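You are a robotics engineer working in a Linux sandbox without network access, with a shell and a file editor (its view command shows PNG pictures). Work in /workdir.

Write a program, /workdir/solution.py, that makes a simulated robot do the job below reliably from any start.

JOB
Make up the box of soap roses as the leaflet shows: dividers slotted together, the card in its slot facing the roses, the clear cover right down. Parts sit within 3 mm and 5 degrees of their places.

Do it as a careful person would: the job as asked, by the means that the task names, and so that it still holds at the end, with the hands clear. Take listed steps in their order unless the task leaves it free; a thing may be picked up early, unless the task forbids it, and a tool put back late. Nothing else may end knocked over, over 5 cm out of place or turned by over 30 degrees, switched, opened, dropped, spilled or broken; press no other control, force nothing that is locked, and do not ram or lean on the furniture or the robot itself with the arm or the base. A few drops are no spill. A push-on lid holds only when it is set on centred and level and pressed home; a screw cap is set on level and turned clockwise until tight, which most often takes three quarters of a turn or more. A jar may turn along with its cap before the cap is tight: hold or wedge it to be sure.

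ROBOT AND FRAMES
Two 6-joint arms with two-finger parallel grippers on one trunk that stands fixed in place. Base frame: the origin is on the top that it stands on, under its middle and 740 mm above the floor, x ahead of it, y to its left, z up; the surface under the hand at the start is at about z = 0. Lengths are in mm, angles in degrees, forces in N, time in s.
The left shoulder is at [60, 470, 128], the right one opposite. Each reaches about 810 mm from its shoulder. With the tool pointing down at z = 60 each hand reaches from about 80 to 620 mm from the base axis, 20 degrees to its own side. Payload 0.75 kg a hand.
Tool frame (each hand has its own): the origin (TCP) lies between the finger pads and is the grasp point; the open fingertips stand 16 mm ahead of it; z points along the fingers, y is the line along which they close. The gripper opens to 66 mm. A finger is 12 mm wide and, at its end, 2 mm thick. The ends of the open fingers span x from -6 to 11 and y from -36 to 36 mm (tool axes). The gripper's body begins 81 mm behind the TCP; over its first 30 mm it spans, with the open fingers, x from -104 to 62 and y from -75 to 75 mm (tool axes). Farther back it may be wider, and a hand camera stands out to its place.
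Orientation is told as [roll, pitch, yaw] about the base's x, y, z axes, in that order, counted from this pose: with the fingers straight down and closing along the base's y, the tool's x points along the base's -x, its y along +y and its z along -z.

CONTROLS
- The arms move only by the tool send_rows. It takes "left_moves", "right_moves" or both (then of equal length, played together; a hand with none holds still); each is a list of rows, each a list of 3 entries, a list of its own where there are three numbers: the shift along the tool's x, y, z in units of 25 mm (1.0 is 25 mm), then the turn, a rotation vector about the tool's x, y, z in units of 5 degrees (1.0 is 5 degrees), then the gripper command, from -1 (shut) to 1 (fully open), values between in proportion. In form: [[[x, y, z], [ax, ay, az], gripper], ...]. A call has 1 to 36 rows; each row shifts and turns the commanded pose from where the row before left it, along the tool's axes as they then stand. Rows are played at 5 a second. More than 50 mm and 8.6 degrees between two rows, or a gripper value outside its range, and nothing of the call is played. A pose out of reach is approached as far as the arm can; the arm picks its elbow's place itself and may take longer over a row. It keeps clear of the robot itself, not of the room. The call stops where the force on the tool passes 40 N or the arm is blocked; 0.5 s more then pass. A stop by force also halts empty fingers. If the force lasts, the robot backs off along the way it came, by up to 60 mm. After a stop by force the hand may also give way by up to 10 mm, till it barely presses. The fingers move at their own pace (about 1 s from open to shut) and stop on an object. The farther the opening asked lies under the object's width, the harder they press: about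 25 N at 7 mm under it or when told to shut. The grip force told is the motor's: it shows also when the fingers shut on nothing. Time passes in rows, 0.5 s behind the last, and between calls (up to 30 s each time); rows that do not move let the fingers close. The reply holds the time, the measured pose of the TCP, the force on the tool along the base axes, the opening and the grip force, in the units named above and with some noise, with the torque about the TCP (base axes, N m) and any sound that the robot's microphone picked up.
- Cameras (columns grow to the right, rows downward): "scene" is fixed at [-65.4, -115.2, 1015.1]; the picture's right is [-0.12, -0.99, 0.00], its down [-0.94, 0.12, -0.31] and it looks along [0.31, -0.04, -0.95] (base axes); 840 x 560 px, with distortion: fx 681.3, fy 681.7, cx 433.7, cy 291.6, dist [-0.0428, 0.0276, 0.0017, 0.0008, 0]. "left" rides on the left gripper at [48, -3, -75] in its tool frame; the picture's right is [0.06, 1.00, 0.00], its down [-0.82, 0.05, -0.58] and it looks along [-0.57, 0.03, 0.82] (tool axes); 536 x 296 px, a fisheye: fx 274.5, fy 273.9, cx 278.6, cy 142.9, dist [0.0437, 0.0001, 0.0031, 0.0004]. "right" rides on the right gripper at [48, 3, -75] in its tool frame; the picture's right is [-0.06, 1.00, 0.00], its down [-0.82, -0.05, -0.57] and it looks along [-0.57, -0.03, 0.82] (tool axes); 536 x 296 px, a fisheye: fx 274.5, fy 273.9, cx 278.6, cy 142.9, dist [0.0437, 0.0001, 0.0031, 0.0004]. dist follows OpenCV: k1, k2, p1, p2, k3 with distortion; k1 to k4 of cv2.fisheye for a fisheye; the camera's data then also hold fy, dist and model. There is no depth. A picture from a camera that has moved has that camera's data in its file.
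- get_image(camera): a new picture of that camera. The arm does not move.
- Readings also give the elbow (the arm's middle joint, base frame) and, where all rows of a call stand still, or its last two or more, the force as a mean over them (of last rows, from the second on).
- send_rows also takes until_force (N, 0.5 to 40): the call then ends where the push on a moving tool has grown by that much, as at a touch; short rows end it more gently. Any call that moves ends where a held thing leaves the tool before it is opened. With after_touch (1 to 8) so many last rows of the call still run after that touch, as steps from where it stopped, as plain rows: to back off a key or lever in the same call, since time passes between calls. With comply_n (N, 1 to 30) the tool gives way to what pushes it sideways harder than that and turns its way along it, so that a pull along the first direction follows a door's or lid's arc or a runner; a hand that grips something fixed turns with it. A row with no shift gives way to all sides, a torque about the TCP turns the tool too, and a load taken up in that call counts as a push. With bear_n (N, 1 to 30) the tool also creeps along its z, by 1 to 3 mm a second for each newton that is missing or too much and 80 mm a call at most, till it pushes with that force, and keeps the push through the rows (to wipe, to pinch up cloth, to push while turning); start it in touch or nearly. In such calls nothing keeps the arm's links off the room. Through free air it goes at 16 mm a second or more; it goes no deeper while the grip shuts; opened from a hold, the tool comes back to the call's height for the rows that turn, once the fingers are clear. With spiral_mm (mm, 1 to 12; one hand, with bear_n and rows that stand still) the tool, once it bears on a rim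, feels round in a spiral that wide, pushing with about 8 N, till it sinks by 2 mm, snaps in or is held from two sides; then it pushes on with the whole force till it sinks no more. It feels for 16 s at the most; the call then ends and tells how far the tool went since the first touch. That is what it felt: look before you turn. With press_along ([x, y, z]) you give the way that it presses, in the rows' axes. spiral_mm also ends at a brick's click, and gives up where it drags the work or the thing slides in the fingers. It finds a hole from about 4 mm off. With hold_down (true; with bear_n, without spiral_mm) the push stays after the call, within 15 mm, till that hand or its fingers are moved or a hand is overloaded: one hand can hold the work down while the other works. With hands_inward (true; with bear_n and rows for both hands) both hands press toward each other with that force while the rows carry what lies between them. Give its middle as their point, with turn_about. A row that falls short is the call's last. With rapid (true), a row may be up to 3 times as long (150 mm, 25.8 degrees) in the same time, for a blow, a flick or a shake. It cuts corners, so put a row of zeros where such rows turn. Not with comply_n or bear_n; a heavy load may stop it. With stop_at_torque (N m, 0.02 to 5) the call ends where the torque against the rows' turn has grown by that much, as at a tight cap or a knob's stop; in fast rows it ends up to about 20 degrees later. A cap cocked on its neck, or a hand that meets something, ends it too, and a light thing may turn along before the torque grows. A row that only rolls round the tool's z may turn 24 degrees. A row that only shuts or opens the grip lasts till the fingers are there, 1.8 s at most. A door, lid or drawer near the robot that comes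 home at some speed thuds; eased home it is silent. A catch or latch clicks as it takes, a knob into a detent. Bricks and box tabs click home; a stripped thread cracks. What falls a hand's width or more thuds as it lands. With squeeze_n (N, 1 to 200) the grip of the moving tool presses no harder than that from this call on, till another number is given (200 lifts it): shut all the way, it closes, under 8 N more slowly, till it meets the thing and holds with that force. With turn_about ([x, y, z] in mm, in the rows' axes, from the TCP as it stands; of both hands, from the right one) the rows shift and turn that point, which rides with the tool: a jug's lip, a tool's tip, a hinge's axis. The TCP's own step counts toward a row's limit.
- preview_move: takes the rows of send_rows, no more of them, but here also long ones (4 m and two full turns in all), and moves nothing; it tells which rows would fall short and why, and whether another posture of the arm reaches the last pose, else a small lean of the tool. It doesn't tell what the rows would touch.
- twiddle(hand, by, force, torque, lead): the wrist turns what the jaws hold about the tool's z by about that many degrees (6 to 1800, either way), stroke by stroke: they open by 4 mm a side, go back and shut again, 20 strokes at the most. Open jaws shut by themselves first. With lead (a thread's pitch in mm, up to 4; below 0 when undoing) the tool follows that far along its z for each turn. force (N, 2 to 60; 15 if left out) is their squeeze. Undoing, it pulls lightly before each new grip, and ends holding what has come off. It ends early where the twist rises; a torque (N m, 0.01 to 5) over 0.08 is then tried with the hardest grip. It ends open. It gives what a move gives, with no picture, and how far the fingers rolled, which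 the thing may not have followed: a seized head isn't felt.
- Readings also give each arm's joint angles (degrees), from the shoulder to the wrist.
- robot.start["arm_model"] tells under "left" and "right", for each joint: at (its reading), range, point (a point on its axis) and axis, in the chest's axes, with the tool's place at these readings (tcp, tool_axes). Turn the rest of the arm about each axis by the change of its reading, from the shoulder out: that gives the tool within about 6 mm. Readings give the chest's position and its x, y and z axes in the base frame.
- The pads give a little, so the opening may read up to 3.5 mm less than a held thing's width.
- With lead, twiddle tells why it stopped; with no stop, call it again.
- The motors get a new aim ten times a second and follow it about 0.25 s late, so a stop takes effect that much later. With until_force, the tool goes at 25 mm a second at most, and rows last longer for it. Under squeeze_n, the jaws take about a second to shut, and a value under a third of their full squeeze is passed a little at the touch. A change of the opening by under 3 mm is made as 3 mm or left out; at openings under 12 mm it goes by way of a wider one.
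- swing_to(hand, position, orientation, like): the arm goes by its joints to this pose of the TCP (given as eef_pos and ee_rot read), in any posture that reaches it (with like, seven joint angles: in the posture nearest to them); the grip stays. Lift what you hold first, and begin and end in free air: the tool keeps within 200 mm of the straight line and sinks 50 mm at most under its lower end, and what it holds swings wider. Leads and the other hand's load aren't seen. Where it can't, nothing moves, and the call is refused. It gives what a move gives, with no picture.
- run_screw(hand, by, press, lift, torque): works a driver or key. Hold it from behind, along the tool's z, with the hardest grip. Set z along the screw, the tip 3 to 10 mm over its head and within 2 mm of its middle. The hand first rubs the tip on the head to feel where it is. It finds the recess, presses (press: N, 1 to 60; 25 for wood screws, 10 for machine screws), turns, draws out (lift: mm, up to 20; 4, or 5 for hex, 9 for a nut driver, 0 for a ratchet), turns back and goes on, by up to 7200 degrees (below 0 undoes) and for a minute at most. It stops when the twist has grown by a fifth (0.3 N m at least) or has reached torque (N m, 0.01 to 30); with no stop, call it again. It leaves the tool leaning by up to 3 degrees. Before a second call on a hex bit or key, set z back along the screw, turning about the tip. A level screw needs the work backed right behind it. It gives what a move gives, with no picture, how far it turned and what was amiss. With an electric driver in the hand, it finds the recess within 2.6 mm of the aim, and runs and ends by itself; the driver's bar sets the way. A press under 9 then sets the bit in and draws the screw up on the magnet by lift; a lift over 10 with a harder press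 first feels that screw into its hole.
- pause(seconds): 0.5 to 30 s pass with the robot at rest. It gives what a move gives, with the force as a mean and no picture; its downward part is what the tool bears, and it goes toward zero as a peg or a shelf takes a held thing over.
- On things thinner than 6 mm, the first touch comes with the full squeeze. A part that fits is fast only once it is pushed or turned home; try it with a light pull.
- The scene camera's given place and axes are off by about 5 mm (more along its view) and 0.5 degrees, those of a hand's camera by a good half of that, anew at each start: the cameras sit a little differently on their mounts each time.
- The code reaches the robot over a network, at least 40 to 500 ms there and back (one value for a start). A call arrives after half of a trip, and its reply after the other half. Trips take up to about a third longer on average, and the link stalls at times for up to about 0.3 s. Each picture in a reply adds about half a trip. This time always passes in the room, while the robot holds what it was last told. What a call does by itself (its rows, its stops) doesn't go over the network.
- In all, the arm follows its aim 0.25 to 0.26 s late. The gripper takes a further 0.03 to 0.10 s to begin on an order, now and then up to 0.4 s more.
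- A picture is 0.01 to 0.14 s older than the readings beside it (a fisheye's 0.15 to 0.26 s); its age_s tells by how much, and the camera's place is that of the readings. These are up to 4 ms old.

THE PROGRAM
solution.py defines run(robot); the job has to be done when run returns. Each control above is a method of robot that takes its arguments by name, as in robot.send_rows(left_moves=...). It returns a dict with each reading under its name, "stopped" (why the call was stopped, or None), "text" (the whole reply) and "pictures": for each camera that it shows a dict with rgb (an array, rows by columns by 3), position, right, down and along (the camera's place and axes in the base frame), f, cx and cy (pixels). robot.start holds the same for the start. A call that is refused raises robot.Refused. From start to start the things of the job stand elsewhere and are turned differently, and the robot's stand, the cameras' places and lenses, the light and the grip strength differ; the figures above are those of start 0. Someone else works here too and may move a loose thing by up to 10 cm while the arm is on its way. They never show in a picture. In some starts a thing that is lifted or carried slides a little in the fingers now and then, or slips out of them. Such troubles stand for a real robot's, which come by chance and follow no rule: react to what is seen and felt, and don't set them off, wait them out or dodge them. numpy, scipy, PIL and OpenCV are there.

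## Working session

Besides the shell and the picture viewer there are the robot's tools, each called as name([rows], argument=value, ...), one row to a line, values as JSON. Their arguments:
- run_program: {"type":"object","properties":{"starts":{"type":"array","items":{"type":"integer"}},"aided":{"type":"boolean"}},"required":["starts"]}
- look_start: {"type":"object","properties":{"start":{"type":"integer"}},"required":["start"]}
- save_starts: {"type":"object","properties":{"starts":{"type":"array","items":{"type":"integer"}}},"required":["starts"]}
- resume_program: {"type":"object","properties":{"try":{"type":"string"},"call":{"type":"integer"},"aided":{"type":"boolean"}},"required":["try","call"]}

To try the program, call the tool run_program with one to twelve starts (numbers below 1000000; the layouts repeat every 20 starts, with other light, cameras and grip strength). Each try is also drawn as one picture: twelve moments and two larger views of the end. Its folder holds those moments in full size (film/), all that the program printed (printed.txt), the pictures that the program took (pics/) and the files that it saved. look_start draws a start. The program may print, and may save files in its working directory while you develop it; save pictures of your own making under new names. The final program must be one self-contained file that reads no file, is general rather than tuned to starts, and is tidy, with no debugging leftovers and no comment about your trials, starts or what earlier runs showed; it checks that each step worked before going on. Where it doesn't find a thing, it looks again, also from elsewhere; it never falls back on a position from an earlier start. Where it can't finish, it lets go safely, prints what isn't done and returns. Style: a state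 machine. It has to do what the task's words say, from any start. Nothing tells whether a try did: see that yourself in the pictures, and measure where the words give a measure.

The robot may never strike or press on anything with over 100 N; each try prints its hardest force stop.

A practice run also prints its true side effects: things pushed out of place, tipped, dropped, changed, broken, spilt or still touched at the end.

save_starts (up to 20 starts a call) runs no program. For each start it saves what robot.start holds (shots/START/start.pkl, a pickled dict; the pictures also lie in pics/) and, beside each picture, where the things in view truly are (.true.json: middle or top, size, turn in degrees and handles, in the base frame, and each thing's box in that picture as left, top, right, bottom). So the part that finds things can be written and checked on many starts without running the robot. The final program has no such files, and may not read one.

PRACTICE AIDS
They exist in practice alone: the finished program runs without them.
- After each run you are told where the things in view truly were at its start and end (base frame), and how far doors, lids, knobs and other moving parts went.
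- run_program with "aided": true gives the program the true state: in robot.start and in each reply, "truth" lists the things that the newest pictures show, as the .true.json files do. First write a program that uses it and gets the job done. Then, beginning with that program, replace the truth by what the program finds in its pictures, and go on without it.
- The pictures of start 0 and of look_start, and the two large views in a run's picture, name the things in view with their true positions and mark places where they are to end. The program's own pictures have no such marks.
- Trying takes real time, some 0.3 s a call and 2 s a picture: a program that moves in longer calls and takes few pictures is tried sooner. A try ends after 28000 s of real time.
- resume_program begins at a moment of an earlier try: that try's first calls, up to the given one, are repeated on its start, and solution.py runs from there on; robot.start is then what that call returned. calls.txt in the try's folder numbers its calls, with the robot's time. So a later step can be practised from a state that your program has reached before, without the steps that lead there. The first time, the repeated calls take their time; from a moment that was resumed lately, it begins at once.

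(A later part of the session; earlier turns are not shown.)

View /workdir/dev/a.png

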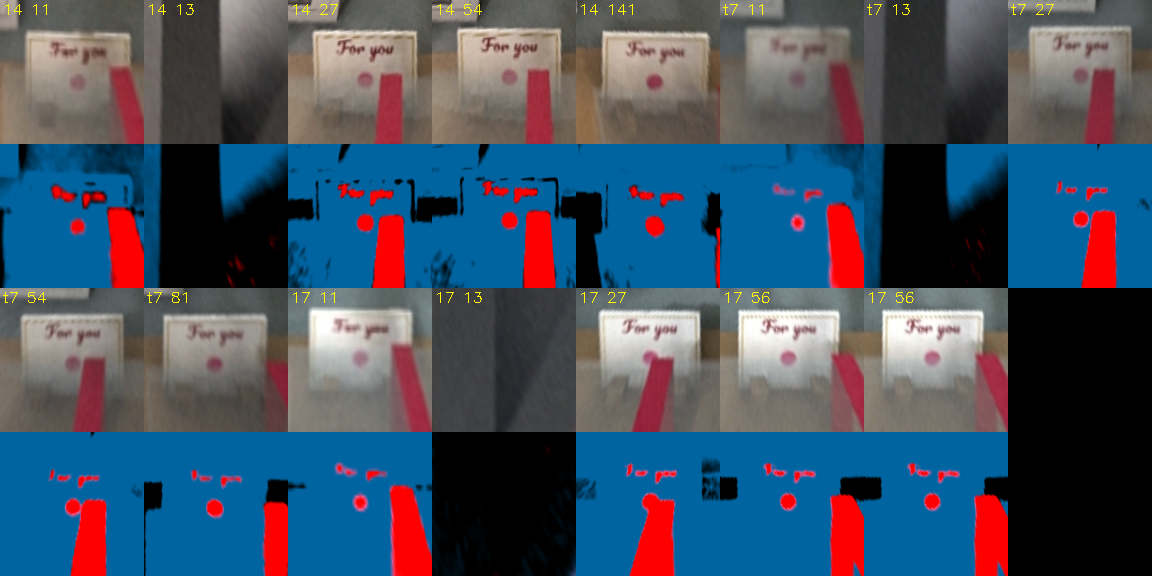

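```bash
cd /workdir && wc -l src/*.py && cat src/a_geometry.py src/b_models.py src/c_vision.py
```

```text
  200 src/a_geometry.py
  229 src/b_models.py
  115 src/c_vision.py
  274 src/d_world.py
  116 src/e_search.py
  115 src/f_arm.py
  122 src/g_bench.py
  213 src/h_lookout.py
  132 src/i_plan.py
  369 src/j_job.py
 1885 total
"""Makes up the box of soap roses: dividers, card, roses and cover, in the leaflet's order.

The arms' readings are off by degrees, so every hand-camera picture is fitted to edge models of
the fingers and the parts. One Kalman filter holds the arms' errors and the parts' poses.
Lengths are in mm and angles in degrees; a pose is a 4 x 4 matrix.
"""
import collections
import contextlib
import copy
import itertools
from dataclasses import dataclass

import cv2
import numpy as np
from scipy.ndimage import map_coordinates

HANDS = ("left", "right")
OTHER = {"left": "right", "right": "left"}


class Trouble(Exception):
    """A step did not work out as planned."""


class OutOfReach(Trouble):
    """An arm cannot get to where it is wanted."""


class Lost(Trouble):
    """A thing is not where it should be."""

    def __init__(self, name):
        super().__init__(f"the {name} is not where it should be")
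        self.name = name


# ---------------------------------------------------------------- poses

def pose(shift=(0, 0, 0), turn=(0, 0, 0)):
    T = np.eye(4)
    T[:3, :3] = cv2.Rodrigues(np.radians(np.array(turn, float)))[0]
    T[:3, 3] = shift
    return T


def pose6(v):
    return pose(v[:3], v[3:6])


def turn(x=0.0, y=0.0, z=0.0):
    return pose(turn=(0, 0, z)) @ pose(turn=(0, y, 0)) @ pose(turn=(x, 0, 0))


def inverse(T):
    U = np.eye(4)
    U[:3, :3] = T[:3, :3].T
    U[:3, 3] = -T[:3, :3].T @ T[:3, 3]
    return U


def apply(T, points):
    return np.asarray(points, float) @ T[:3, :3].T + T[:3, 3]


def rotation_vector(R):
    v = np.array([R[2, 1] - R[1, 2], R[0, 2] - R[2, 0], R[1, 0] - R[0, 1]]) / 2
    sine, cosine = np.linalg.norm(v), (R[0, 0] + R[1, 1] + R[2, 2] - 1) / 2
    if cosine < -0.99:
        return np.degrees(cv2.Rodrigues(np.ascontiguousarray(R[:3, :3]))[0].ravel())
    return np.degrees(v * np.arctan2(sine, cosine) / max(sine, 1e-12))


def twist(T):
    return np.r_[T[:3, 3], rotation_vector(T)]


def difference(A, B):
    """The shift and the turn, along the base axes, that take pose B to pose A."""
    return np.r_[A[:3, 3] - B[:3, 3], rotation_vector(A[:3, :3] @ B[:3, :3].T)]


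def between(A, B, share):
    d = difference(B, A) * share
    T = pose(turn=d[3:]) @ A
    T[:3, 3] = A[:3, 3] + d[:3]
    return T


def raised(T, height):
    return pose((0, 0, height)) @ T


def heading(T):
    return np.degrees(np.arctan2(T[1, 0], T[0, 0]))


def wrap(angle, period=360.0):
    return (angle + period / 2) % period - period / 2


def unit(v):
    return v / np.maximum(np.linalg.norm(v, axis=-1, keepdims=True), 1e-12)


def norm(v):
    return np.linalg.norm(v, axis=-1)


def lattice(*axes):
    return np.stack(np.meshgrid(*axes, indexing="ij"), -1).reshape(-1, len(axes)).astype(float)


def circle(radius, z, count=12):
    angles = np.arange(count) * 2 * np.pi / count
    return np.c_[radius * np.cos(angles), radius * np.sin(angles), np.full(count, z)]


DOWN = np.diag([-1.0, 1.0, -1.0, 1.0])


def tool_pose(position, yaw=0.0, lean=0.0):
    """The tool pointing down, its camera looking towards yaw, leant so that it points ahead."""
    return pose(position) @ turn(y=-lean, z=yaw) @ DOWN


def read_pose(reply, hand):
    return pose(reply[hand + "_eef_pos"]) @ turn(*reply[hand + "_ee_rot"]) @ DOWN


def frame_of(origin, axes):
    u, _, v = np.linalg.svd(np.transpose(axes))
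    T = pose(origin)
    T[:3, :3] = u @ v
    return T


def camera_pose(data):
    return frame_of(data["position"], [data["right"], data["down"], data["along"]])


class Chain:
    """An arm's six joints as the robot describes them."""
    JOINTS = [0, 1, 3, 4, 5, 6]

    def __init__(self, start, hand):
        model = start["arm_model"][hand]
        chest = frame_of(start["chest position"], start["chest axes"])
        self.zero = np.array(model["at"])[self.JOINTS]
        self.limits = np.array(model["range"])[self.JOINTS]
        self.points = apply(chest, np.array(model["point"])[self.JOINTS])
        self.axes = unit(np.array(model["axis"])[self.JOINTS] @ chest[:3, :3].T)
        self.tool = chest @ frame_of(model["tcp"], model["tool_axes"])
        self.shoulder = self.points[1]
        self.mount = inverse(read_pose(start, hand)) @ camera_pose(start["pictures"][hand])

    def frames(self, q):
        """The tool's pose, and each joint's axis and a point on it."""
        T, axes, points = np.eye(4), np.empty((6, 3)), np.empty((6, 3))
        for j, angle in enumerate(q - self.zero):
            axes[j] = T[:3, :3] @ self.axes[j]
            points[j] = T[:3, :3] @ self.points[j] + T[:3, 3]
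            step = pose(turn=self.axes[j] * angle)
            step[:3, 3] = self.points[j] - step[:3, :3] @ self.points[j]
            T = T @ step
        return T @ self.tool, axes, points

    def forward(self, q):
        return self.frames(q)[0]

    def jacobian(self, q):
        T, axes, points = self.frames(q)
        return T, np.r_[np.radians(np.cross(axes, T[:3, 3] - points)).T, axes.T]

    def solve(self, T, q):
        """The joint angles near q that give the pose T, or None."""
        q = np.array(q, float)
        for _ in range(25):
            now, J = self.jacobian(q)
            error = difference(T, now)
            if np.abs(error).max() < 2e-3:
                return q
            step = np.linalg.solve(J.T @ J + 1e-4 * np.eye(6), J.T @ error)
            q += step * min(1.0, 20 / np.abs(step).max())
        return None

    def reach(self, T):
        """The joint angles that give the pose T with the elbow up, or None."""
        q = self.zero.copy()
        for j, vector in ((0, lambda U: U[:3, 3] - self.shoulder), (5, lambda U: U[:3, 0])):
            now, axes, _ = self.frames(q)
            a, b = (np.cross(axes[j], vector(U)) for U in (now, T))
            q[j] += np.degrees(np.arctan2(np.cross(a, b) @ axes[j], a @ b))
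        q = self.solve(T, q)
        return None if q is None else wrap(q)

    def leverage(self, q):
        """The hand's lever about each joint, in units of the forearm's length."""
        T, axes, points = self.frames(q)
        arms = apply(T, (0, 0, -90)) - points
        return (arms[:, 0] * axes[:, 1] - arms[:, 1] * axes[:, 0]) / 300


# ---------------------------------------------------------------- the things and their shapes

class Shape:
    """Boxes that make up a thing, and sample points on the edges that may show as its outline."""
    roughness = 0.0

    def __init__(self, colour):
        self.colour = colour
        self.boxes, self.colours = np.empty((0, 6)), np.empty(0, "U6")
        self.points, self.tangents = np.empty((0, 3)), np.empty((0, 3))

    def box(self, a, b, colour=None):
        self.boxes = np.vstack([self.boxes, np.r_[np.minimum(a, b), np.maximum(a, b)]])
        self.colours = np.append(self.colours, colour or self.colour)

    def edge(self, a, b, step=4.0):
        a, b = np.array(a, float), np.array(b, float)
        count = max(1, round(norm(b - a) / step))
        shares = (np.arange(count) + 0.5) / count
        self.points = np.vstack([self.points, a + shares[:, None] * (b - a)])
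        self.tangents = np.vstack([self.tangents, np.tile(unit(b - a), (count, 1))])

    def ring(self, x, front, back, z, step=4.0):
        corners = [(-x, front, z), (x, front, z), (x, back, z), (-x, back, z)]
        for a, b in zip(corners, corners[1:] + corners[:1]):
            self.edge(a, b, step)

    def samples(self, eye):
        return self.points, self.tangents

    def hit(self, eye, rays):
        """For each ray, the distance to the first box that it meets, and that box's colour."""
        solid = self.colours != "clear"
        boxes, colours = self.boxes[solid], self.colours[solid]
        with np.errstate(divide="ignore", invalid="ignore"):
            a, b = (boxes[:, :3] - eye) / rays[:, None], (boxes[:, 3:] - eye) / rays[:, None]
        enter, leave = np.minimum(a, b).max(2), np.maximum(a, b).min(2)
        enter[(enter > leave) | (enter < 0)] = np.inf
        return enter.min(1), colours[enter.argmin(1)]

    def distance(self, points):
        """How far each point is from the thing; below 0 inside it."""
        out = np.maximum(self.boxes[:, :3] - points[:, None], points[:, None] - self.boxes[:, 3:])
        return (norm(np.maximum(out, 0)) + np.minimum(out.max(2), 0)).min(1)

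    def underside(self):
        low, high = self.boxes[:, :3].min(0), self.boxes[:, 3:].max(0)
        return lattice(np.linspace(low[0], high[0], 9), np.linspace(low[1], high[1], 5), [low[2]])


class Rose:
    """A rose's petals show as a ball."""
    middle, radius, roughness = np.array([0.0, 0.0, 27.0]), 23.1, 1.6

    def __init__(self, colour):
        self.colour = colour

    def samples(self, eye):
        sight = self.middle - eye
        sine = min(self.radius / norm(sight), 0.99)
        outward = circle(1, 0, 60) @ np.linalg.svd(sight[None])[2][[1, 2, 0]]
        points = self.middle + self.radius * (np.sqrt(1 - sine ** 2) * outward - sine * unit(sight))
        return points, np.cross(unit(sight), outward)

    def hit(self, eye, rays):
        sight = self.middle - eye
        along = rays @ sight
        inside = self.radius ** 2 - sight @ sight + along ** 2
        distance = np.where((inside > -1e-6) & (along > 0), along - np.sqrt(np.abs(inside)), np.inf)
        return distance, np.full(len(rays), self.colour)

    def distance(self, points):
        return norm(points - (0, 0, 24)) - self.radius

    def underside(self):
        return circle(18, 0)


# The board's axes: from the middle of the long divider's clips, x along them, y towards the leaflet.
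BOARD_TOP, BOARD_LOW, BOARD_HIGH = 9.0, np.array([-330, -240]), np.array([330, 30])
LEAFLET_FOOT, LEAFLET_SLOPE = 47.0, 0.36
TALLEST = 105.0

# The tray's axes: x along its length, y towards the card's pocket, z up from its foot.
INNER, FRONT, BACK, MIDDLE, POCKET = 94.0, -66.0, 60.0, -3.0, 64.0
FLOOR, LEDGE, RIM, PITCH = 10.5, 10.0, 36.0, 63.0
COVER_TOP = 68.8


def tray_shape():
    s = Shape("black")
    s.box((-INNER, FRONT, 1), (INNER, BACK, FLOOR), "cream")
    s.box((-102, -74, 0), (102, 74, LEDGE))
    for x, y, height in ((95.7, 67.8, RIM), (97.0, 69.1, RIM - 4)):
        s.ring(x, -y, y, height)
        for side, face in ((-1, FRONT), (1, BACK)):
            s.box((-x, face, 0), (x, side * y, height))
            s.box((side * INNER, -y, 0), (side * x, y, height))
    for corner in itertools.product((-x, x), (-y, y)):
        s.edge((*corner, LEDGE + 2), (*corner, RIM - 5))
    for height in (FLOOR, RIM):
        s.ring(INNER, FRONT, BACK, height)
    for height in (0, LEDGE):
        s.ring(102, -74, 74, height, 6.0)
    guides = [((side * INNER, MIDDLE, 0), (-side, 0, 0)) for side in (-1, 1)]
    guides += [((side * PITCH / 2, y, 0), (0, way, 0)) for side in (-1, 1) for y, way in ((FRONT, 1), (BACK, -1))]
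    for foot, inward in guides:
        out, across = np.array(inward) * 4.0, np.cross(inward, (0, 0, 1))
        low, high = np.array([0, 0, FLOOR]), np.array([0, 0, RIM - 8])
        for side in (-1, 1):
            a, b = foot + across * side * 1.5, foot + across * side * 4.8
            s.box(a + low, b + out + high + (0, 0, 3))
            s.edge(a + out + low, b + out + low)
            for p in (a, b):
                s.edge(p + low + out * 0.3, p + out + low, 2.0)
                s.edge(p + out + low, p + out + high, 3.0)
    return s


def plate_shape(colour, length, thickness, height, notches=()):
    """An upright plate along x, with its foot at z = 0; notches are (x, z0, z1)."""
    s = Shape(colour)
    s.length, s.height = length, height
    x, y = length / 2, thickness / 2
    cuts = [-x] + [n[0] + side * 1.4 for n in notches for side in (-1, 1)] + [x]
    for i, (x0, x1) in enumerate(zip(cuts, cuts[1:])):
        if i % 2:
            _, z0, z1 = notches[i // 2]
            s.box((x0, -y, 0 if z0 else z1), (x1, y, z0 if z0 else height))
            for xe, ye in itertools.product((x0, x1), (-y, y)):
                s.edge((xe, ye, z0 + 3), (xe, ye, z1 - 4), 3.0)
            continue
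        s.box((x0, -y, 0), (x1, y, height))
        for ye, z in itertools.product((-y, y), (0, height)):
            s.edge((x0 + 3, ye, z), (x1 - 3, ye, z), 3.0)
    for xe in (-x, x):
        for ye in (-y, y):
            s.edge((xe, ye, 3), (xe, ye, height - 1), 2.0)
        s.edge((xe, -0.3, height), (xe, 0.3, height), 0.2)
    return s


def cover_shape():
    """The clear cover shows by its ribbon, which runs along x over the top and down both ends."""
    s = Shape("red")
    x, y, top = 100.15, 5.9, COVER_TOP
    s.box((-100, -72, 0), (100, 72, top), "clear")
    s.box((-x, -y, top - 0.2), (x, y, top))
    s.box((-37, -17, top), (37, 17, 87), "other")
    for end in (-1, 1):
        s.box((end * x, -y, 0), (end * (x - 0.2), y, top))
        s.edge((end * x, 2 - y, top), (end * x, y - 2, top), 1.5)
        for side in (-y, y):
            s.edge((end * 39, side, top), (end * (x - 2), side, top), 2.5)
            s.edge((end * x, side, 4), (end * x, side, top - 2), 3.0)
    return s


def cells(*places):
    return [pose((column * PITCH, MIDDLE + row * 32, FLOOR)) for column, row in places]


# The leaflet's steps: each kind of part, its shape, and its seats in the tray's frame.
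STEPS = {
    "long divider": (plate_shape("gold", 187, 2, 28, [(side * PITCH / 2, 14, 28) for side in (-1, 1)]),
                     [pose((0, MIDDLE, FLOOR))]),
    "short divider": (plate_shape("gold", 125, 2, 28, [(0, 0, 14)]),
                      [pose((side * PITCH / 2, MIDDLE, FLOOR), (0, 0, 90)) for side in (-1, 1)]),
    "card": (plate_shape("white", 72, 1, 58), [pose((0, POCKET, FLOOR))]),
    "pink rose": (Rose("pink"), cells((-1, 1), (1, 1), (0, -1))),
    "purple rose": (Rose("purple"), cells((0, 1), (-1, -1), (1, -1))),
    "cover": (cover_shape(), [pose((0, 0, LEDGE))]),
}
KIND = {f"{kind} {i + 1}" if len(seats) > 1 else kind: kind
        for kind, (_, seats) in STEPS.items() for i in range(len(seats))}
SHAPES = {"tray": tray_shape(), **{name: STEPS[kind][0] for name, kind in KIND.items()}}


# ---------------------------------------------------------------- the hand's shape

FINGER_TIP = np.array([2.6, 0.0, 16.0])
FULL_OPENING = 66.0

# Convex pieces of one finger, with y counted from its inner face.
FINGER_PIECES = (
    [(7.7, 0, 16), (-2.5, 0, 16), (7.7, 1.7, 16), (-2.5, 1.7, 16),
     (17, 4.5, -30.6), (-19.3, 4.7, -30.6), (17, 21.6, -30.6), (-19.3, 21.6, -30.6)],
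    [(-19.3, 4.7, -30.6), (-30, 7.7, -60), (-30, 30, -60), (5, 7.7, -62), (5, 30, -62), (10, 21, -30.6)],
    [(23.6, 6, -43), (23.6, 19.5, -43), (25, 23, -50), (24, 24.5, -57), (24, 7, -57), (17, 21.6, -31),
     (12, 26, -60), (12, 7, -60)],
    [(22, 7, -58), (22, 23, -58), (22, 27, -74), (22, 8, -74), (0, 27, -70), (0, 8, -70)])
FINGER_SKIN = np.vstack([np.linspace(FINGER_PIECES[0][:4], FINGER_PIECES[0][4:], 18).reshape(-1, 3),
                         *FINGER_PIECES[1:]])
BODY_SKIN = np.vstack([lattice(np.linspace(-110, 68, 9), np.linspace(-81, 81, 8), [-75]),
                       lattice([-110, 68], [-81, 0, 81], [-130]), lattice([48, 70], [-24, 0, 24], [-58])])


def hand_points(opening):
    finger = FINGER_SKIN + (0, opening / 2, 0)
    return np.vstack([finger, finger * (1, -1, 1), BODY_SKIN])


def hand_shape():
    """Boxes round a nearly shut hand, as it hides things from the other hand's camera."""
    s = Shape("other")
    s.box((-7, -8, 4), (11, 8, 18))
    s.box((-13, -15, -12), (15, 15, 4))
    s.box((-30, -30, -81), (28, 30, -12))
    s.box((-104, -75, -200), (62, 75, -75))
    return s


HAND_SHAPE = hand_shape()


def finger_edges(opening):
    """Points on the fingers' straight outline edges, their tangents, and the way into the finger."""
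    lines = (((5.6, 0.1, 16), (-0.4, 0.1, 16), 5, (0, 1, 0)),
             ((-4.3, 0.63, 10.7), (-25.2, 6.4, -47.3), 24, (0, 1, 0)),
             ((8.2, 2.85, 13.2), (15.2, 17.6, -21.3), 16, (-1, 0, 0)))
    points, tangents, inward = [], [], []
    for side, (a, b, count, into) in itertools.product((-1, 1), lines):
        mirror = np.array([1, side, 1])
        points.append((np.linspace(a, b, count) + (0, opening / 2, 0)) * mirror)
        tangents.append(np.tile(unit(np.subtract(b, a)) * mirror, (count, 1)))
        inward.append(np.tile(into * mirror, (count, 1)))
    return np.vstack(points), np.vstack(tangents), np.vstack(inward)


# ---------------------------------------------------------------- pictures

def ramp(value, zero, one):
    return np.clip((value - zero) / (one - zero), 0, 1).astype(np.float32)


class Picture:
    """A hand camera's picture with its fisheye model and the arm's readings at that time."""

    def __init__(self, data, hand, joints, opening):
        self.hand, self.joints, self.opening = hand, np.array(joints), opening
        self.rgb = np.asarray(data["rgb"], np.float32)
        self.size = np.array(self.rgb.shape[1::-1])
        self.focal = np.array([data["f"], data["fy"]])
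        self.centre = np.array([data["cx"], data["cy"]])
        self.dist = np.asarray(data["dist"], float)
        self.camera = None
        self.free = None
        red, green, blue = np.moveaxis(self.rgb, 2, 0)
        self.level = np.percentile(red[:len(red) // 3], 70)
        logs = np.log(cv2.GaussianBlur(self.rgb, (0, 0), 0.7) + 8)
        warm, yellow = logs[..., 0] - logs[..., 1], logs[..., 1] - logs[..., 2]
        bright = logs[..., 0] - np.log(self.level + 8)
        woody = (np.abs(warm - 0.3) < 0.15) & (np.abs(yellow - 0.42) < 0.22) & (bright > -0.7)
        wood = np.median(yellow[woody]) if woody.sum() > 2000 else 0.42
        self.channels = {"dark": [-red], "black": [0.6 * blue - red], "white": [(green + 2 * blue) / 3],
                         "gold": [green - np.exp(wood) * blue + 0.35 * self.gleam(green, 13)],
                         "red": [red - 1.25 * green, 0.3 * (red - 1.25 * (green - self.gleam(blue, 41)))]}
        self.masks = {
            "gold": ramp(yellow - wood, 0.17, 0.3) * ramp(warm - 0.6 * yellow, 0.05, -0.05),
            "pink": ramp(warm, 0.16, 0.26) * ramp(warm, 1.1, 0.95) * ramp(yellow, 0.1, 0.0)
            * ramp(warm + yellow, 0.02, 0.12),
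            "purple": ramp(yellow, -0.3, -0.45) * ramp(warm + yellow, 0.02, -0.1),
            "red": ramp(warm, 0.65, 0.9) * ramp(warm + yellow, 0.5, 0.7),
            "ink": ramp(warm - yellow, 0.08, 0.2),
            "white": ramp(yellow / wood, 0.75, 0.6) * ramp(warm, 0.22, 0.16) * ramp(bright, -0.9, -0.6)}
        self.masks["script"] = cv2.dilate(self.masks["ink"], np.ones((3, 3), np.uint8))
        self.channels.update({colour: [self.masks[colour] * self.level] for colour in ("pink", "purple")})

    def gleam(self, channel, width):
        """How much brighter than their surroundings narrow things are; a sheen takes their colour away."""
        peaks = cv2.morphologyEx(channel, cv2.MORPH_TOPHAT, np.ones((width, width), np.uint8))
        return np.maximum(peaks - 0.15 * self.level, 0)

    def stretch(self, angle):
        return 1 + angle ** 2 * np.polyval(self.dist[::-1], angle ** 2)

    def project(self, points):
        radius = norm(points[..., :2]) + 1e-9
        angle = np.arctan2(radius, points[..., 2])
        scale = np.minimum(angle, 1.6) * self.stretch(np.minimum(angle, 1.6)) / radius
        return points[..., :2] * scale[..., None] * self.focal + self.centre

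    def rays(self, pixels):
        flat = (np.asarray(pixels, float) - self.centre) / self.focal
        radius = norm(flat) + 1e-9
        angle = radius
        for _ in range(5):
            angle = radius / self.stretch(angle)
        return np.concatenate([flat * (np.sin(angle) / radius)[..., None], np.cos(angle)[..., None]], -1)

    def inside(self, pixels, margin=3):
        return ((pixels >= margin) & (pixels <= self.size - 1 - margin)).all(-1)

    def clear(self, pixels):
        """Which pixels lie in the picture and off the hand's own fingers."""
        column, row = np.moveaxis(np.clip(np.rint(pixels), 0, self.size - 1).astype(int), -1, 0)
        return self.inside(pixels) & self.free[row, column]

    def mask_fingers(self, mount, margin):
        mask = np.zeros(self.rgb.shape[:2], np.uint8)
        for side, piece in itertools.product((-1, 1), FINGER_PIECES):
            corners = (np.array(piece) + (0, self.opening / 2, 0)) * (1, side, 1)
            filled = np.linspace(corners[:, None], corners[None], 5).reshape(-1, 3)
            pixels = np.rint(self.project(apply(inverse(mount), filled))).astype(np.int32)
            cv2.fillConvexPoly(mask, cv2.convexHull(pixels), 1)
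        disc = cv2.getStructuringElement(cv2.MORPH_ELLIPSE, (2 * margin + 1,) * 2)
        self.free = cv2.dilate(mask, disc) == 0

    def pixels(self, points):
        """Where points of the base frame show."""
        return self.project(apply(inverse(self.camera), points))

    def on_plane(self, pixels, z):
        rays = self.rays(pixels) @ self.camera[:3, :3].T
        return self.camera[:3, 3] + rays * ((z - self.camera[2, 3]) / np.minimum(rays[..., 2:], -1e-3))

    def sample(self, points, image=None):
        """The image's values at points of the base frame, and which of these are in sight."""
        pixels = self.pixels(points)
        image = self.rgb if image is None else image
        grid = pixels.astype(np.float32).reshape(-1, pixels.shape[-2], 2)
        values = cv2.remap(image, grid, None, cv2.INTER_LINEAR, borderMode=cv2.BORDER_REPLICATE)
        return values.reshape(pixels.shape[:-1] + image.shape[2:]), self.clear(pixels)

    def find_edges(self, colour, pixels, normals, reach):
        """Along each normal, which points out of the thing: the offset and the size of the best step."""
        span = np.ceil(np.max(reach)) + 2
        steps = np.arange(-span, span + 0.1, 0.5)
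        line = pixels[:, None] + normals[:, None] * steps[:, None]
        along = normals[:, None, ::-1] * (1, -1)
        spots = np.stack([line - along, line, line + along])
        profiles = np.array([map_coordinates(channel, [spots[..., 1], spots[..., 0]], order=1, mode="nearest").mean(0)
                             for channel in self.channels[colour]])
        drop, steps = (profiles[..., :-4] - profiles[..., 4:]).max(0), steps[2:-2]
        before, here, after = drop[:, :-2], drop[:, 1:-1], drop[:, 2:]
        share = steps[1:-1] / np.reshape(reach, (-1, 1))
        peaks = (here >= before) & (here >= after) & (np.abs(share) <= 1)
        merit = np.where(peaks, here * np.exp(-0.4 * share ** 2), 0)
        at = np.arange(len(pixels)), merit.argmax(1)
        bend = np.minimum(before[at] - 2 * here[at] + after[at], -1e-6)
        offset = steps[1:-1][at[1]] + 0.25 * np.clip((before[at] - after[at]) / bend, -1, 1)
        return offset, np.where(merit[at] > 0, here[at], 0) / self.level
```

```bash
cd /workdir && cat src/d_world.py src/e_search.py
```

```text
# ---------------------------------------------------------------- the filter

ARM_SIGMA = np.r_[3, 1.5, 2, 4, 4, 3,                  # joint offsets
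                  0, 0.4, 0.4, 0.4, 0.4, 0,            # sag of each joint
                  2.2, 1.8, 3.5, 0.25, 0.25, 0.25,     # camera mount
                  4, 4, 2, 0.6, 0.6, 0]                # foot of the arm
ARM_DRIFT = 0.015
JOINT_NOISE = np.array([0.04, 0.04, 0.04, 0.06, 0.06, 0.06])
STANDING = np.array([1, 1, 0.003, 0.002, 0.002, 0.6])
LEAST_STEP = {"dark": 0.13, "black": 0.04, "gold": 0.05, "white": 0.08, "red": 0.08,
              "pink": 0.3, "purple": 0.3}


class Fit:
    """How well a thing's outline matched: counts of all its points, of those that fix its x, and its y."""

    def __init__(self, expected=np.zeros(3), matched=np.zeros(3)):
        self.expected, self.matched = expected, matched
        self.merit = matched[0] / (expected[0] + 20)

    def __add__(self, other):
        return Fit(self.expected + other.expected, self.matched + other.matched)

    @property
    def there(self):
        """Whether the thing is there; None if too little of it is in sight to tell."""
        least = self.expected * (0.5, 0.4, 0.4) + (3, -4, -4)
        return None if self.expected[0] < 20 else bool((self.matched > least).all())

    def __repr__(self):  #D
        return " ".join(f"{m:.0f}/{e:.0f}" for m, e in zip(self.matched, self.expected))  #D


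class World:
    """Joint offsets, sag and camera mount of both arms, and the poses of the parts, in one filter."""

    def __init__(self, chains):
        self.chains = chains
        sizes = [(hand, len(ARM_SIGMA)) for hand in HANDS] + [(name, 6) for name in SHAPES]
        sizes += [(hand + " play", 6) for hand in HANDS]
        ends = np.cumsum([size for _, size in sizes])
        self.slots = {name: np.arange(end - size, end) for (name, size), end in zip(sizes, ends)}
        self.x, self.P = np.zeros(ends[-1]), np.zeros((ends[-1], ends[-1]))
        for hand in HANDS:
            self.reset(hand, ARM_SIGMA)
            self.reset(hand + " play", JOINT_NOISE)
        self.joints = {hand: chains[hand].zero for hand in HANDS}
        self.anchors, self.holders = {}, {}
        self.fixtures = set()       # the dividers that are in, whose outlines count as the tray's

    def clone(self):
        twin = copy.copy(self)
        for name in ("x", "P", "joints", "anchors", "holders"):
            setattr(twin, name, copy.copy(getattr(self, name)))
        return twin

    def adopt(self, twin):
        vars(self).update(vars(twin))

    def reset(self, name, sigma):
        i = self.slots[name]
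        self.x[i], self.P[i, :], self.P[:, i] = 0, 0, 0
        self.P[i, i] = np.square(sigma)

    def loosen(self, name, sigma):
        i = self.slots[name][:len(sigma)]
        self.P[i, i] += np.square(sigma)

    def sigma(self, name):
        return np.sqrt(np.abs(np.diag(self.P)[self.slots[name]]))

    def read(self, hand, T, rough):
        """Takes the joint angles from the tool's pose as read, which is told more finely than they are."""
        solved = self.chains[hand].solve(T, rough)
        self.moved(hand, rough if solved is None or np.abs(solved - rough).max() > 2 else solved)

    def moved(self, hand, joints):
        travel = np.abs(joints - self.joints[hand])
        self.loosen(hand, ARM_DRIFT * np.sqrt(travel + travel.mean()))
        kept, play = np.exp(-travel / 0.5), self.slots[hand + " play"]
        self.x[play] *= kept
        self.P[play, :] *= kept[:, None]
        self.P[:, play] *= kept
        self.loosen(hand + " play", JOINT_NOISE * np.sqrt(1 - kept ** 2))
        self.joints[hand] = joints

    def put(self, name, T, sigma, holder=None):
        """Sets a part's pose in the frame of what it rides with."""
        self.anchors[name], self.holders[name] = T, holder
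        self.reset(name, sigma)

    def forget(self, name):
        self.anchors.pop(name, None)
        self.holders.pop(name, None)
        self.fixtures.discard(name)

    def joint_error(self, hand, q, x=None):
        x = self.x if x is None else x
        arm = x[self.slots[hand]]
        return arm[:6] + arm[6:12] * self.chains[hand].leverage(q) + x[self.slots[hand + " play"]]

    def foot(self, hand, x=None):
        x = self.x if x is None else x
        shoulder = pose(self.chains[hand].shoulder)
        return shoulder @ pose6(x[self.slots[hand][18:]]) @ inverse(shoulder)

    def tool(self, hand, x=None, q=None):
        q = self.joints[hand] if q is None else q
        return self.foot(hand, x) @ self.chains[hand].forward(q + self.joint_error(hand, q, x))

    def readings_for(self, hand, T, near=None):
        """The joint readings at which the tool truly has the pose T, or None."""
        chain, T = self.chains[hand], inverse(self.foot(hand)) @ T
        q = chain.reach(T) if near is None else chain.solve(T, near)
        return None if q is None else q - self.joint_error(hand, q - self.x[self.slots[hand][:6]])

    def mount(self, hand, x=None):
        x = self.x if x is None else x
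        return self.chains[hand].mount @ pose6(x[self.slots[hand][12:18]])

    def grip(self, name, x=None):
        x = self.x if x is None else x
        return self.anchors[name] @ pose6(x[self.slots[name]])

    def frame(self, holder, x=None):
        """The pose of what a part rides with: a hand, the tray, or the table (None)."""
        return np.eye(4) if not holder else self.tool(holder, x) if holder in HANDS else self.grip(holder, x)

    def pose(self, name):
        return self.frame(self.holders[name]) @ self.grip(name)

    def in_camera(self, hand, names, x):
        """The poses of the named parts (None: the hand's own tool) in that hand's camera frame."""
        frames = {h: self.frame(h, x) for h in {hand} | {self.holders[name] for name in names if name}}
        camera = inverse(frames[hand] @ self.mount(hand, x))
        return {name: camera @ frames[self.holders[name]] @ self.grip(name, x) if name
                else camera @ frames[hand] for name in names}

    def register(self, picture):
        hand = picture.hand
        picture.camera = self.tool(hand, q=picture.joints) @ self.mount(hand)
        picture.mask_fingers(self.mount(hand), 3 if self.sigma(hand)[12:15].max() < 1 else 12)

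    def cast(self, hand, poses, rays):
        """Distance and colour name of the first known thing along rays in the camera frame."""
        depth, colours = np.full(len(rays), np.inf), np.full(len(rays), "", "U6")
        solids = [(T, SHAPES[name]) for name, T in poses.items() if name]
        camera = inverse(self.tool(hand) @ self.mount(hand))
        solids.append((camera @ self.tool(OTHER[hand]), HAND_SHAPE))
        for T, shape in solids:
            distance, colour = shape.hit(inverse(T)[:3, 3], rays @ T[:3, :3])
            nearer = distance < depth
            depth[nearer], colours[nearer] = distance[nearer], colour[nearer]
        return depth, colours

    def outline(self, picture, name, poses):
        """The sample points that should show as the thing's outline, their outward normals and their worth."""
        T = poses[name]
        if name:
            points, tangents = SHAPES[name].samples(inverse(T)[:3, 3])
        else:
            points, tangents, inward = finger_edges(picture.opening)
        seen = apply(T, points)
        pixels = picture.project(seen)
        along = picture.project(apply(T, points + 0.1 * tangents)) - pixels
        normals = unit(along)[:, ::-1] * (1, -1)
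        if not name:
            into = picture.project(apply(T, points + 0.1 * inward)) - pixels
            keep = picture.inside(pixels)
            return points[keep], (normals * -np.sign((into * normals).sum(1))[:, None])[keep], np.ones(keep.sum())
        keep = picture.clear(pixels) & (norm(along) * norm(seen) > 4)
        points, seen, pixels, normals = points[keep], seen[keep], pixels[keep], normals[keep]
        probes = pixels + normals * np.array([0, -0.4, 0.4, -1.6, 1.6])[:, None, None]
        depth, colours = self.cast(picture.hand, poses, picture.rays(probes.reshape(-1, 2)))
        depth, colours = depth.reshape(5, -1), colours.reshape(5, -1)
        own = colours == SHAPES[name].colour
        keep = (depth[0] > norm(seen) - 1) & (own[1] != own[2]) & (own[1] == own[3]) & (own[2] == own[4])
        keep &= (colours != "other").all(0)
        shaded = np.isin(colours, ("cream", "pink", "purple")).any(0) & (name == "tray" and bool(self.fixtures))
        return points[keep], (normals * np.where(own[1], 1, -1)[:, None])[keep], np.where(shaded, 0.25, 1)[keep]

    def fit(self, picture, thing, reach=12, guess=None):
        """Refines the filter by a thing's outline (None: the fingers') and rates the match."""
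        hand, now = picture.hand, self.joints[picture.hand]
        names = [thing] + sorted(self.fixtures if thing == "tray" else ())
        self.moved(hand, picture.joints)
        prior, x = self.P, self.x.copy()
        if guess is not None:
            x[self.slots[thing]] = twist(inverse(self.anchors[thing]) @ guess)
        known = [None] + list(self.anchors)
        poses = self.in_camera(hand, known, x)
        blocks = {hand} | {self.holders[n] for n in names if n and self.holders[n]}
        blocks |= {b + " play" for b in blocks if b in HANDS} | {n for n in names if n}
        slopes = {name: np.zeros((6, len(x))) for name in names}
        for i in np.concatenate([self.slots[b] for b in blocks]):
            nudged = self.in_camera(hand, names, x + 0.01 * (np.arange(len(x)) == i))
            for name in names:
                slopes[name][:, i] = twist(inverse(poses[name]) @ nudged[name]) / 0.01
        self.register(picture)
        for limit in (reach, reach * 0.7, reach * 0.45, reach * 0.3, 2.5, 2.5):
            matches = {name: self.match(picture, name, poses, slopes[name], limit) for name in names}
            for _ in range(3):
                H, g, total = np.zeros_like(prior), np.zeros(len(x)), Fit()
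                for name, (points, normals, targets, scale, slack, counts, expected) in matches.items():
                    misses = ((targets - picture.project(apply(poses[name], points))) * normals).sum(1)
                    J = edge_slopes(picture, poses[name], points, normals) @ slopes[name]
                    weights = 1 / (1 + (misses / scale) ** 2) ** 2 / scale ** 2 / max(1, len(points) / 100)
                    H += J.T @ (J * weights[:, None])
                    g += J.T @ (weights * (misses + J @ (x - self.x)))
                    share = 1 if name == thing else 0.5
                    total += Fit(share * expected, share * counts[np.abs(misses) < slack].sum(0))
                P = np.linalg.solve(np.eye(len(x)) + prior @ H, prior)
                x = self.x + P @ g
                poses = self.in_camera(hand, known, x)
        self.x, self.P = x, (P + P.T) / 2
        self.register(picture)
        self.moved(hand, now)
        return total

    def find_mount(self, pictures):
        """Finds how a camera sits on its hand by where the open fingers show in its first pictures."""
        hand, scores = pictures[0].hand, 0
        shifts = lattice(*[np.arange(-half, half + 0.1, 0.6) for half in (7.2, 6, 10.8)])
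        poses = self.in_camera(hand, [None], self.x)
        for picture in pictures:
            points, normals, _ = self.outline(picture, None, poses)
            pixels = picture.project(apply(poses[None], points) - shifts[:, None]).astype(np.float32)
            logs = np.log(cv2.GaussianBlur(picture.rgb[..., 0], (0, 0), 1) + 10)
            outer, inner = (cv2.remap(logs, pixels + np.float32(side * normals), None, cv2.INTER_LINEAR,
                                      borderMode=cv2.BORDER_REPLICATE) for side in (2, -2))
            scores = scores + np.clip(outer - inner, -0.5, 0.5).sum(1)
        place = self.slots[hand][12:15]
        self.x[place], self.P[place, place] = shifts[scores.argmax()], 0.7 ** 2
        for picture in pictures:
            self.fit(picture, None, 6)

    def choose(self, pictures, name, candidates, sigma):
        """Adopts the candidate pose whose outline suits the pictures best; returns its fits."""
        trials = []
        for T in candidates:
            twin = self.clone()
            twin.put(name, T, sigma)
            trials.append((sum((twin.fit(picture, name, 16) for picture in pictures), Fit()), twin))
        trials.sort(key=lambda trial: -trial[0].merit)
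        self.adopt(trials[0][1])
        return [fit for fit, _ in trials]

    def match(self, picture, name, poses, slopes, limit):
        """Outline points with the picture's edges next to them, how far to trust these, and their counts."""
        points, normals, worth = self.outline(picture, name, poses)
        seen = apply(poses[name], points)
        pixels = picture.project(seen)
        if not len(points):
            return points, normals, pixels, np.ones(0), 1, np.zeros((0, 3)), np.zeros(3)
        colour, roughness = (SHAPES[name].colour, SHAPES[name].roughness) if name else ("dark", 0)
        slack = max(1.2, 1.5 * roughness * picture.focal[0] / norm(seen).mean())
        own = edge_slopes(picture, poses[name], points, normals)
        counts, J = np.c_[np.ones(len(own)), unit(own[:, :2]) ** 2] * worth[:, None], own @ slopes
        reach = np.clip(np.minimum(3 * np.sqrt(((J @ self.P) * J).sum(1)), limit), 2.2 * slack, None)
        offsets, steps = picture.find_edges(colour, pixels, normals, reach)
        found = steps > LEAST_STEP[colour]
        targets = pixels + normals * offsets[:, None]
        scale = np.maximum(0.7, (reach - 1.5) * 0.7)
        return points[found], normals[found], targets[found], scale[found], slack, counts[found], counts.sum(0)


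def edge_slopes(picture, T, points, normals):
    """How far each outline point moves along its normal for a small twist of the thing."""
    pixels = picture.project(apply(T, points))
    moves = np.stack([picture.project(apply(T, points + 0.01 * axis)) - pixels for axis in np.eye(3)], 2)
    shift = np.einsum("nk,nkj->nj", normals, moves) / 0.01
    return np.c_[shift, np.radians(np.cross(points, shift))]


# ---------------------------------------------------------------- finding things

def plan_grid(centre, half, step):
    """A square of points on a level plane."""
    u = np.arange(-half, half + step / 2, step)
    return np.stack(np.meshgrid(u, u, [0.0], indexing="ij"), -1)[:, :, 0] + centre


def search_tray(picture, centre, half, empty):
    """The best match for the tray's dark rim: its score and its pose, which may be turned round."""
    step = 3.0
    grid = plan_grid((centre[0], centre[1], BOARD_TOP + RIM - 2), half, step)
    rgb, seen = picture.sample(grid)
    value = rgb.max(2)
    dark = np.clip((0.55 - value / np.percentile(value[seen], 70)) / 0.15, 0, 1) * seen
    dark = dark.astype(np.float32)
    rim = (cv2.dilate(dark, np.ones((3, 3), np.uint8)) - 0.55) * seen
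    light = (0.35 - dark) * seen
    patch, best = plan_grid((0, 0, 0), 150, step), (-np.inf, None)
    for yaw in np.arange(0, 180, 3.0):
        local = apply(turn(z=-yaw), patch)
        out = np.maximum(np.abs(local[..., 0]) - 94, np.abs(local[..., 1]) - 66)
        score = 0
        for image, weight, area in ((rim, 2.0, np.abs(out) < 2), (light, 0.7 * empty, (out < -14) & (out > -40)),
                                    (light, 0.7 if empty else 1.0, (out > 16) & (out < 26))):
            score = score + weight * cv2.filter2D(image.astype(np.float32), -1, area / area.sum(),
                                                  borderType=cv2.BORDER_CONSTANT)
        at = np.unravel_index(score.argmax(), score.shape)
        if score[at] > best[0]:
            best = score[at], pose((*grid[at][:2], BOARD_TOP), (0, 0, yaw))
    return best


class Pattern:
    """Groups of points of a standing thing that have a colour (weight above 0) or lack it."""

    def __init__(self, colour, height, period, groups, faces=()):
        self.colour, self.height, self.period, self.groups = colour, height, period, groups
        self.faces = faces      # of a plate: the sides along its y from which it can be told

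    def worth(self, picture, places):
        """How much a picture counts for each place: a plate cannot be told edge-on."""
        sight = unit(picture.camera[:3, 3] - np.c_[places[:, :2], np.full(len(places), BOARD_TOP + self.height)])
        yaws = np.radians(places[:, 2:])
        facing = np.cos(yaws) * sight[:, 1:2] - np.sin(yaws) * sight[:, :1]
        return sum(ramp(side * facing, 0.15, 0.3) for side in self.faces) if self.faces else 1

    def rate(self, pictures, places):
        """For places (x, y, yaw), the evidence from -1 to 1; what is out of sight counts as 0."""
        cos, sin = np.cos(np.radians(places[:, 2:])), np.sin(np.radians(places[:, 2:]))
        total, worths = 0, [self.worth(picture, places) for picture in pictures]
        for colour, weight, (x, y, z) in ((c, w, p.T) for c, w, p in self.groups):
            points = np.stack(np.broadcast_arrays(places[:, :1] + cos * x - sin * y,
                                                  places[:, 1:2] + sin * x + cos * y, BOARD_TOP + z), -1)
            samples = [picture.sample(points, picture.masks[colour]) for picture in pictures]
            voices = [seen * worth for (_, seen), worth in zip(samples, worths)]
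            votes = sum((2 * values - 1) * voice for (values, _), voice in zip(samples, voices))
            total = total + weight * (votes / np.maximum(1, sum(voices))).mean(1)
        return total / sum(abs(weight) for _, weight, _ in self.groups)

    def search(self, pictures, allowed, count=1, apart=35):
        """The best places, as (rating, pose), among those whose middle is allowed."""
        seeds = np.vstack([p.on_plane(np.argwhere((p.masks[self.colour] > 0.6) & p.free)[:, ::-1],
                                      BOARD_TOP + self.height) for p in pictures])
        seeds = np.unique(np.rint(seeds[:, :2] / 5), axis=0) * 5
        seeds = seeds[allowed(seeds)]
        yaws = np.arange(0, self.period, 6.0)
        seeds = seeds[::len(seeds) * len(yaws) // 30000 + 1]
        places = np.c_[np.repeat(seeds, len(yaws), 0), np.tile(yaws, len(seeds))]
        ratings, found = self.rate(pictures, places) if len(places) else [], []
        while len(places) and len(found) < count + 2:
            best = places[ratings.argmax()]
            for step in (2.0, 0.7):
                near = best + lattice(*[np.arange(-3, 4) * step] * 2, np.arange(-2, 3) * step)
                close = self.rate(pictures, near)
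                best = near[close > close.max() - 0.01].mean(0)
            found.append((close.max(), pose((*best[:2], BOARD_TOP), (0, 0, best[2]))))
            far = norm(places[:, :2] - best[:2]) > apart
            places, ratings = places[far], ratings[far]
        return sorted(found, key=lambda hit: -hit[0])[:count]


def divider_pattern(length):
    along, end = np.linspace(-1, 1, 10) * (length / 2 - 5), length / 2
    return Pattern("gold", 17, 180, [
        ("gold", 3, lattice(along, [0], [13, 23])),
        ("gold", 1, lattice([5 - end, end - 5], [0], [7, 15, 23])),
        ("gold", -1, lattice(along[::2], [0], [-9, 38])),
        ("gold", -1.5, lattice([-end - 6, end + 6, -end - 16, end + 16], [0], [15]))], (-1, 1))


def rose_pattern(colour):
    return Pattern(colour, 26, 1, [(colour, 2, np.r_[circle(17, 26), circle(8, 34, 6)]),
                                   (colour, -1, circle(33, 26))])


PATTERNS = {
    "long divider": divider_pattern(187),
    "short divider": divider_pattern(125),
    "card": Pattern("ink", 23, 360, [
        ("script", 1, lattice([-2, 2], [0], [21, 25])),
        ("script", 1, lattice([-16, -8, 8, 16], [0], [46])),
        ("ink", -1, np.r_[lattice([-28, -14, 14, 28], [0], [16, 24, 33]), lattice([-28, 28], [0], [46])]),
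        ("ink", -1, lattice([0], [0], [8, 35])),
        ("white", 2, lattice([-28, -14, 14, 28], [0], [16, 25, 34])),
        ("white", -1, np.r_[lattice([-43, 43], [0], [8, 20]), lattice([-25, 0, 25], [0], [-8])])], (-1,)),
    "pink rose": rose_pattern("pink"),
    "purple rose": rose_pattern("purple"),
    "cover": Pattern("red", COVER_TOP + 8, 180, [
        ("red", 3, lattice([-90, -75, -60, -45, 45, 60, 75, 90], [0], [COVER_TOP])),
        ("red", 1, lattice([-26, 26], [-9, 9], [COVER_TOP + 10])),
        ("red", -1, lattice([-80, -60, 60, 80], [-14, 14], [COVER_TOP])),
        ("red", -0.5, lattice([-115, 115], [0], [COVER_TOP + 3]))]),
}
```

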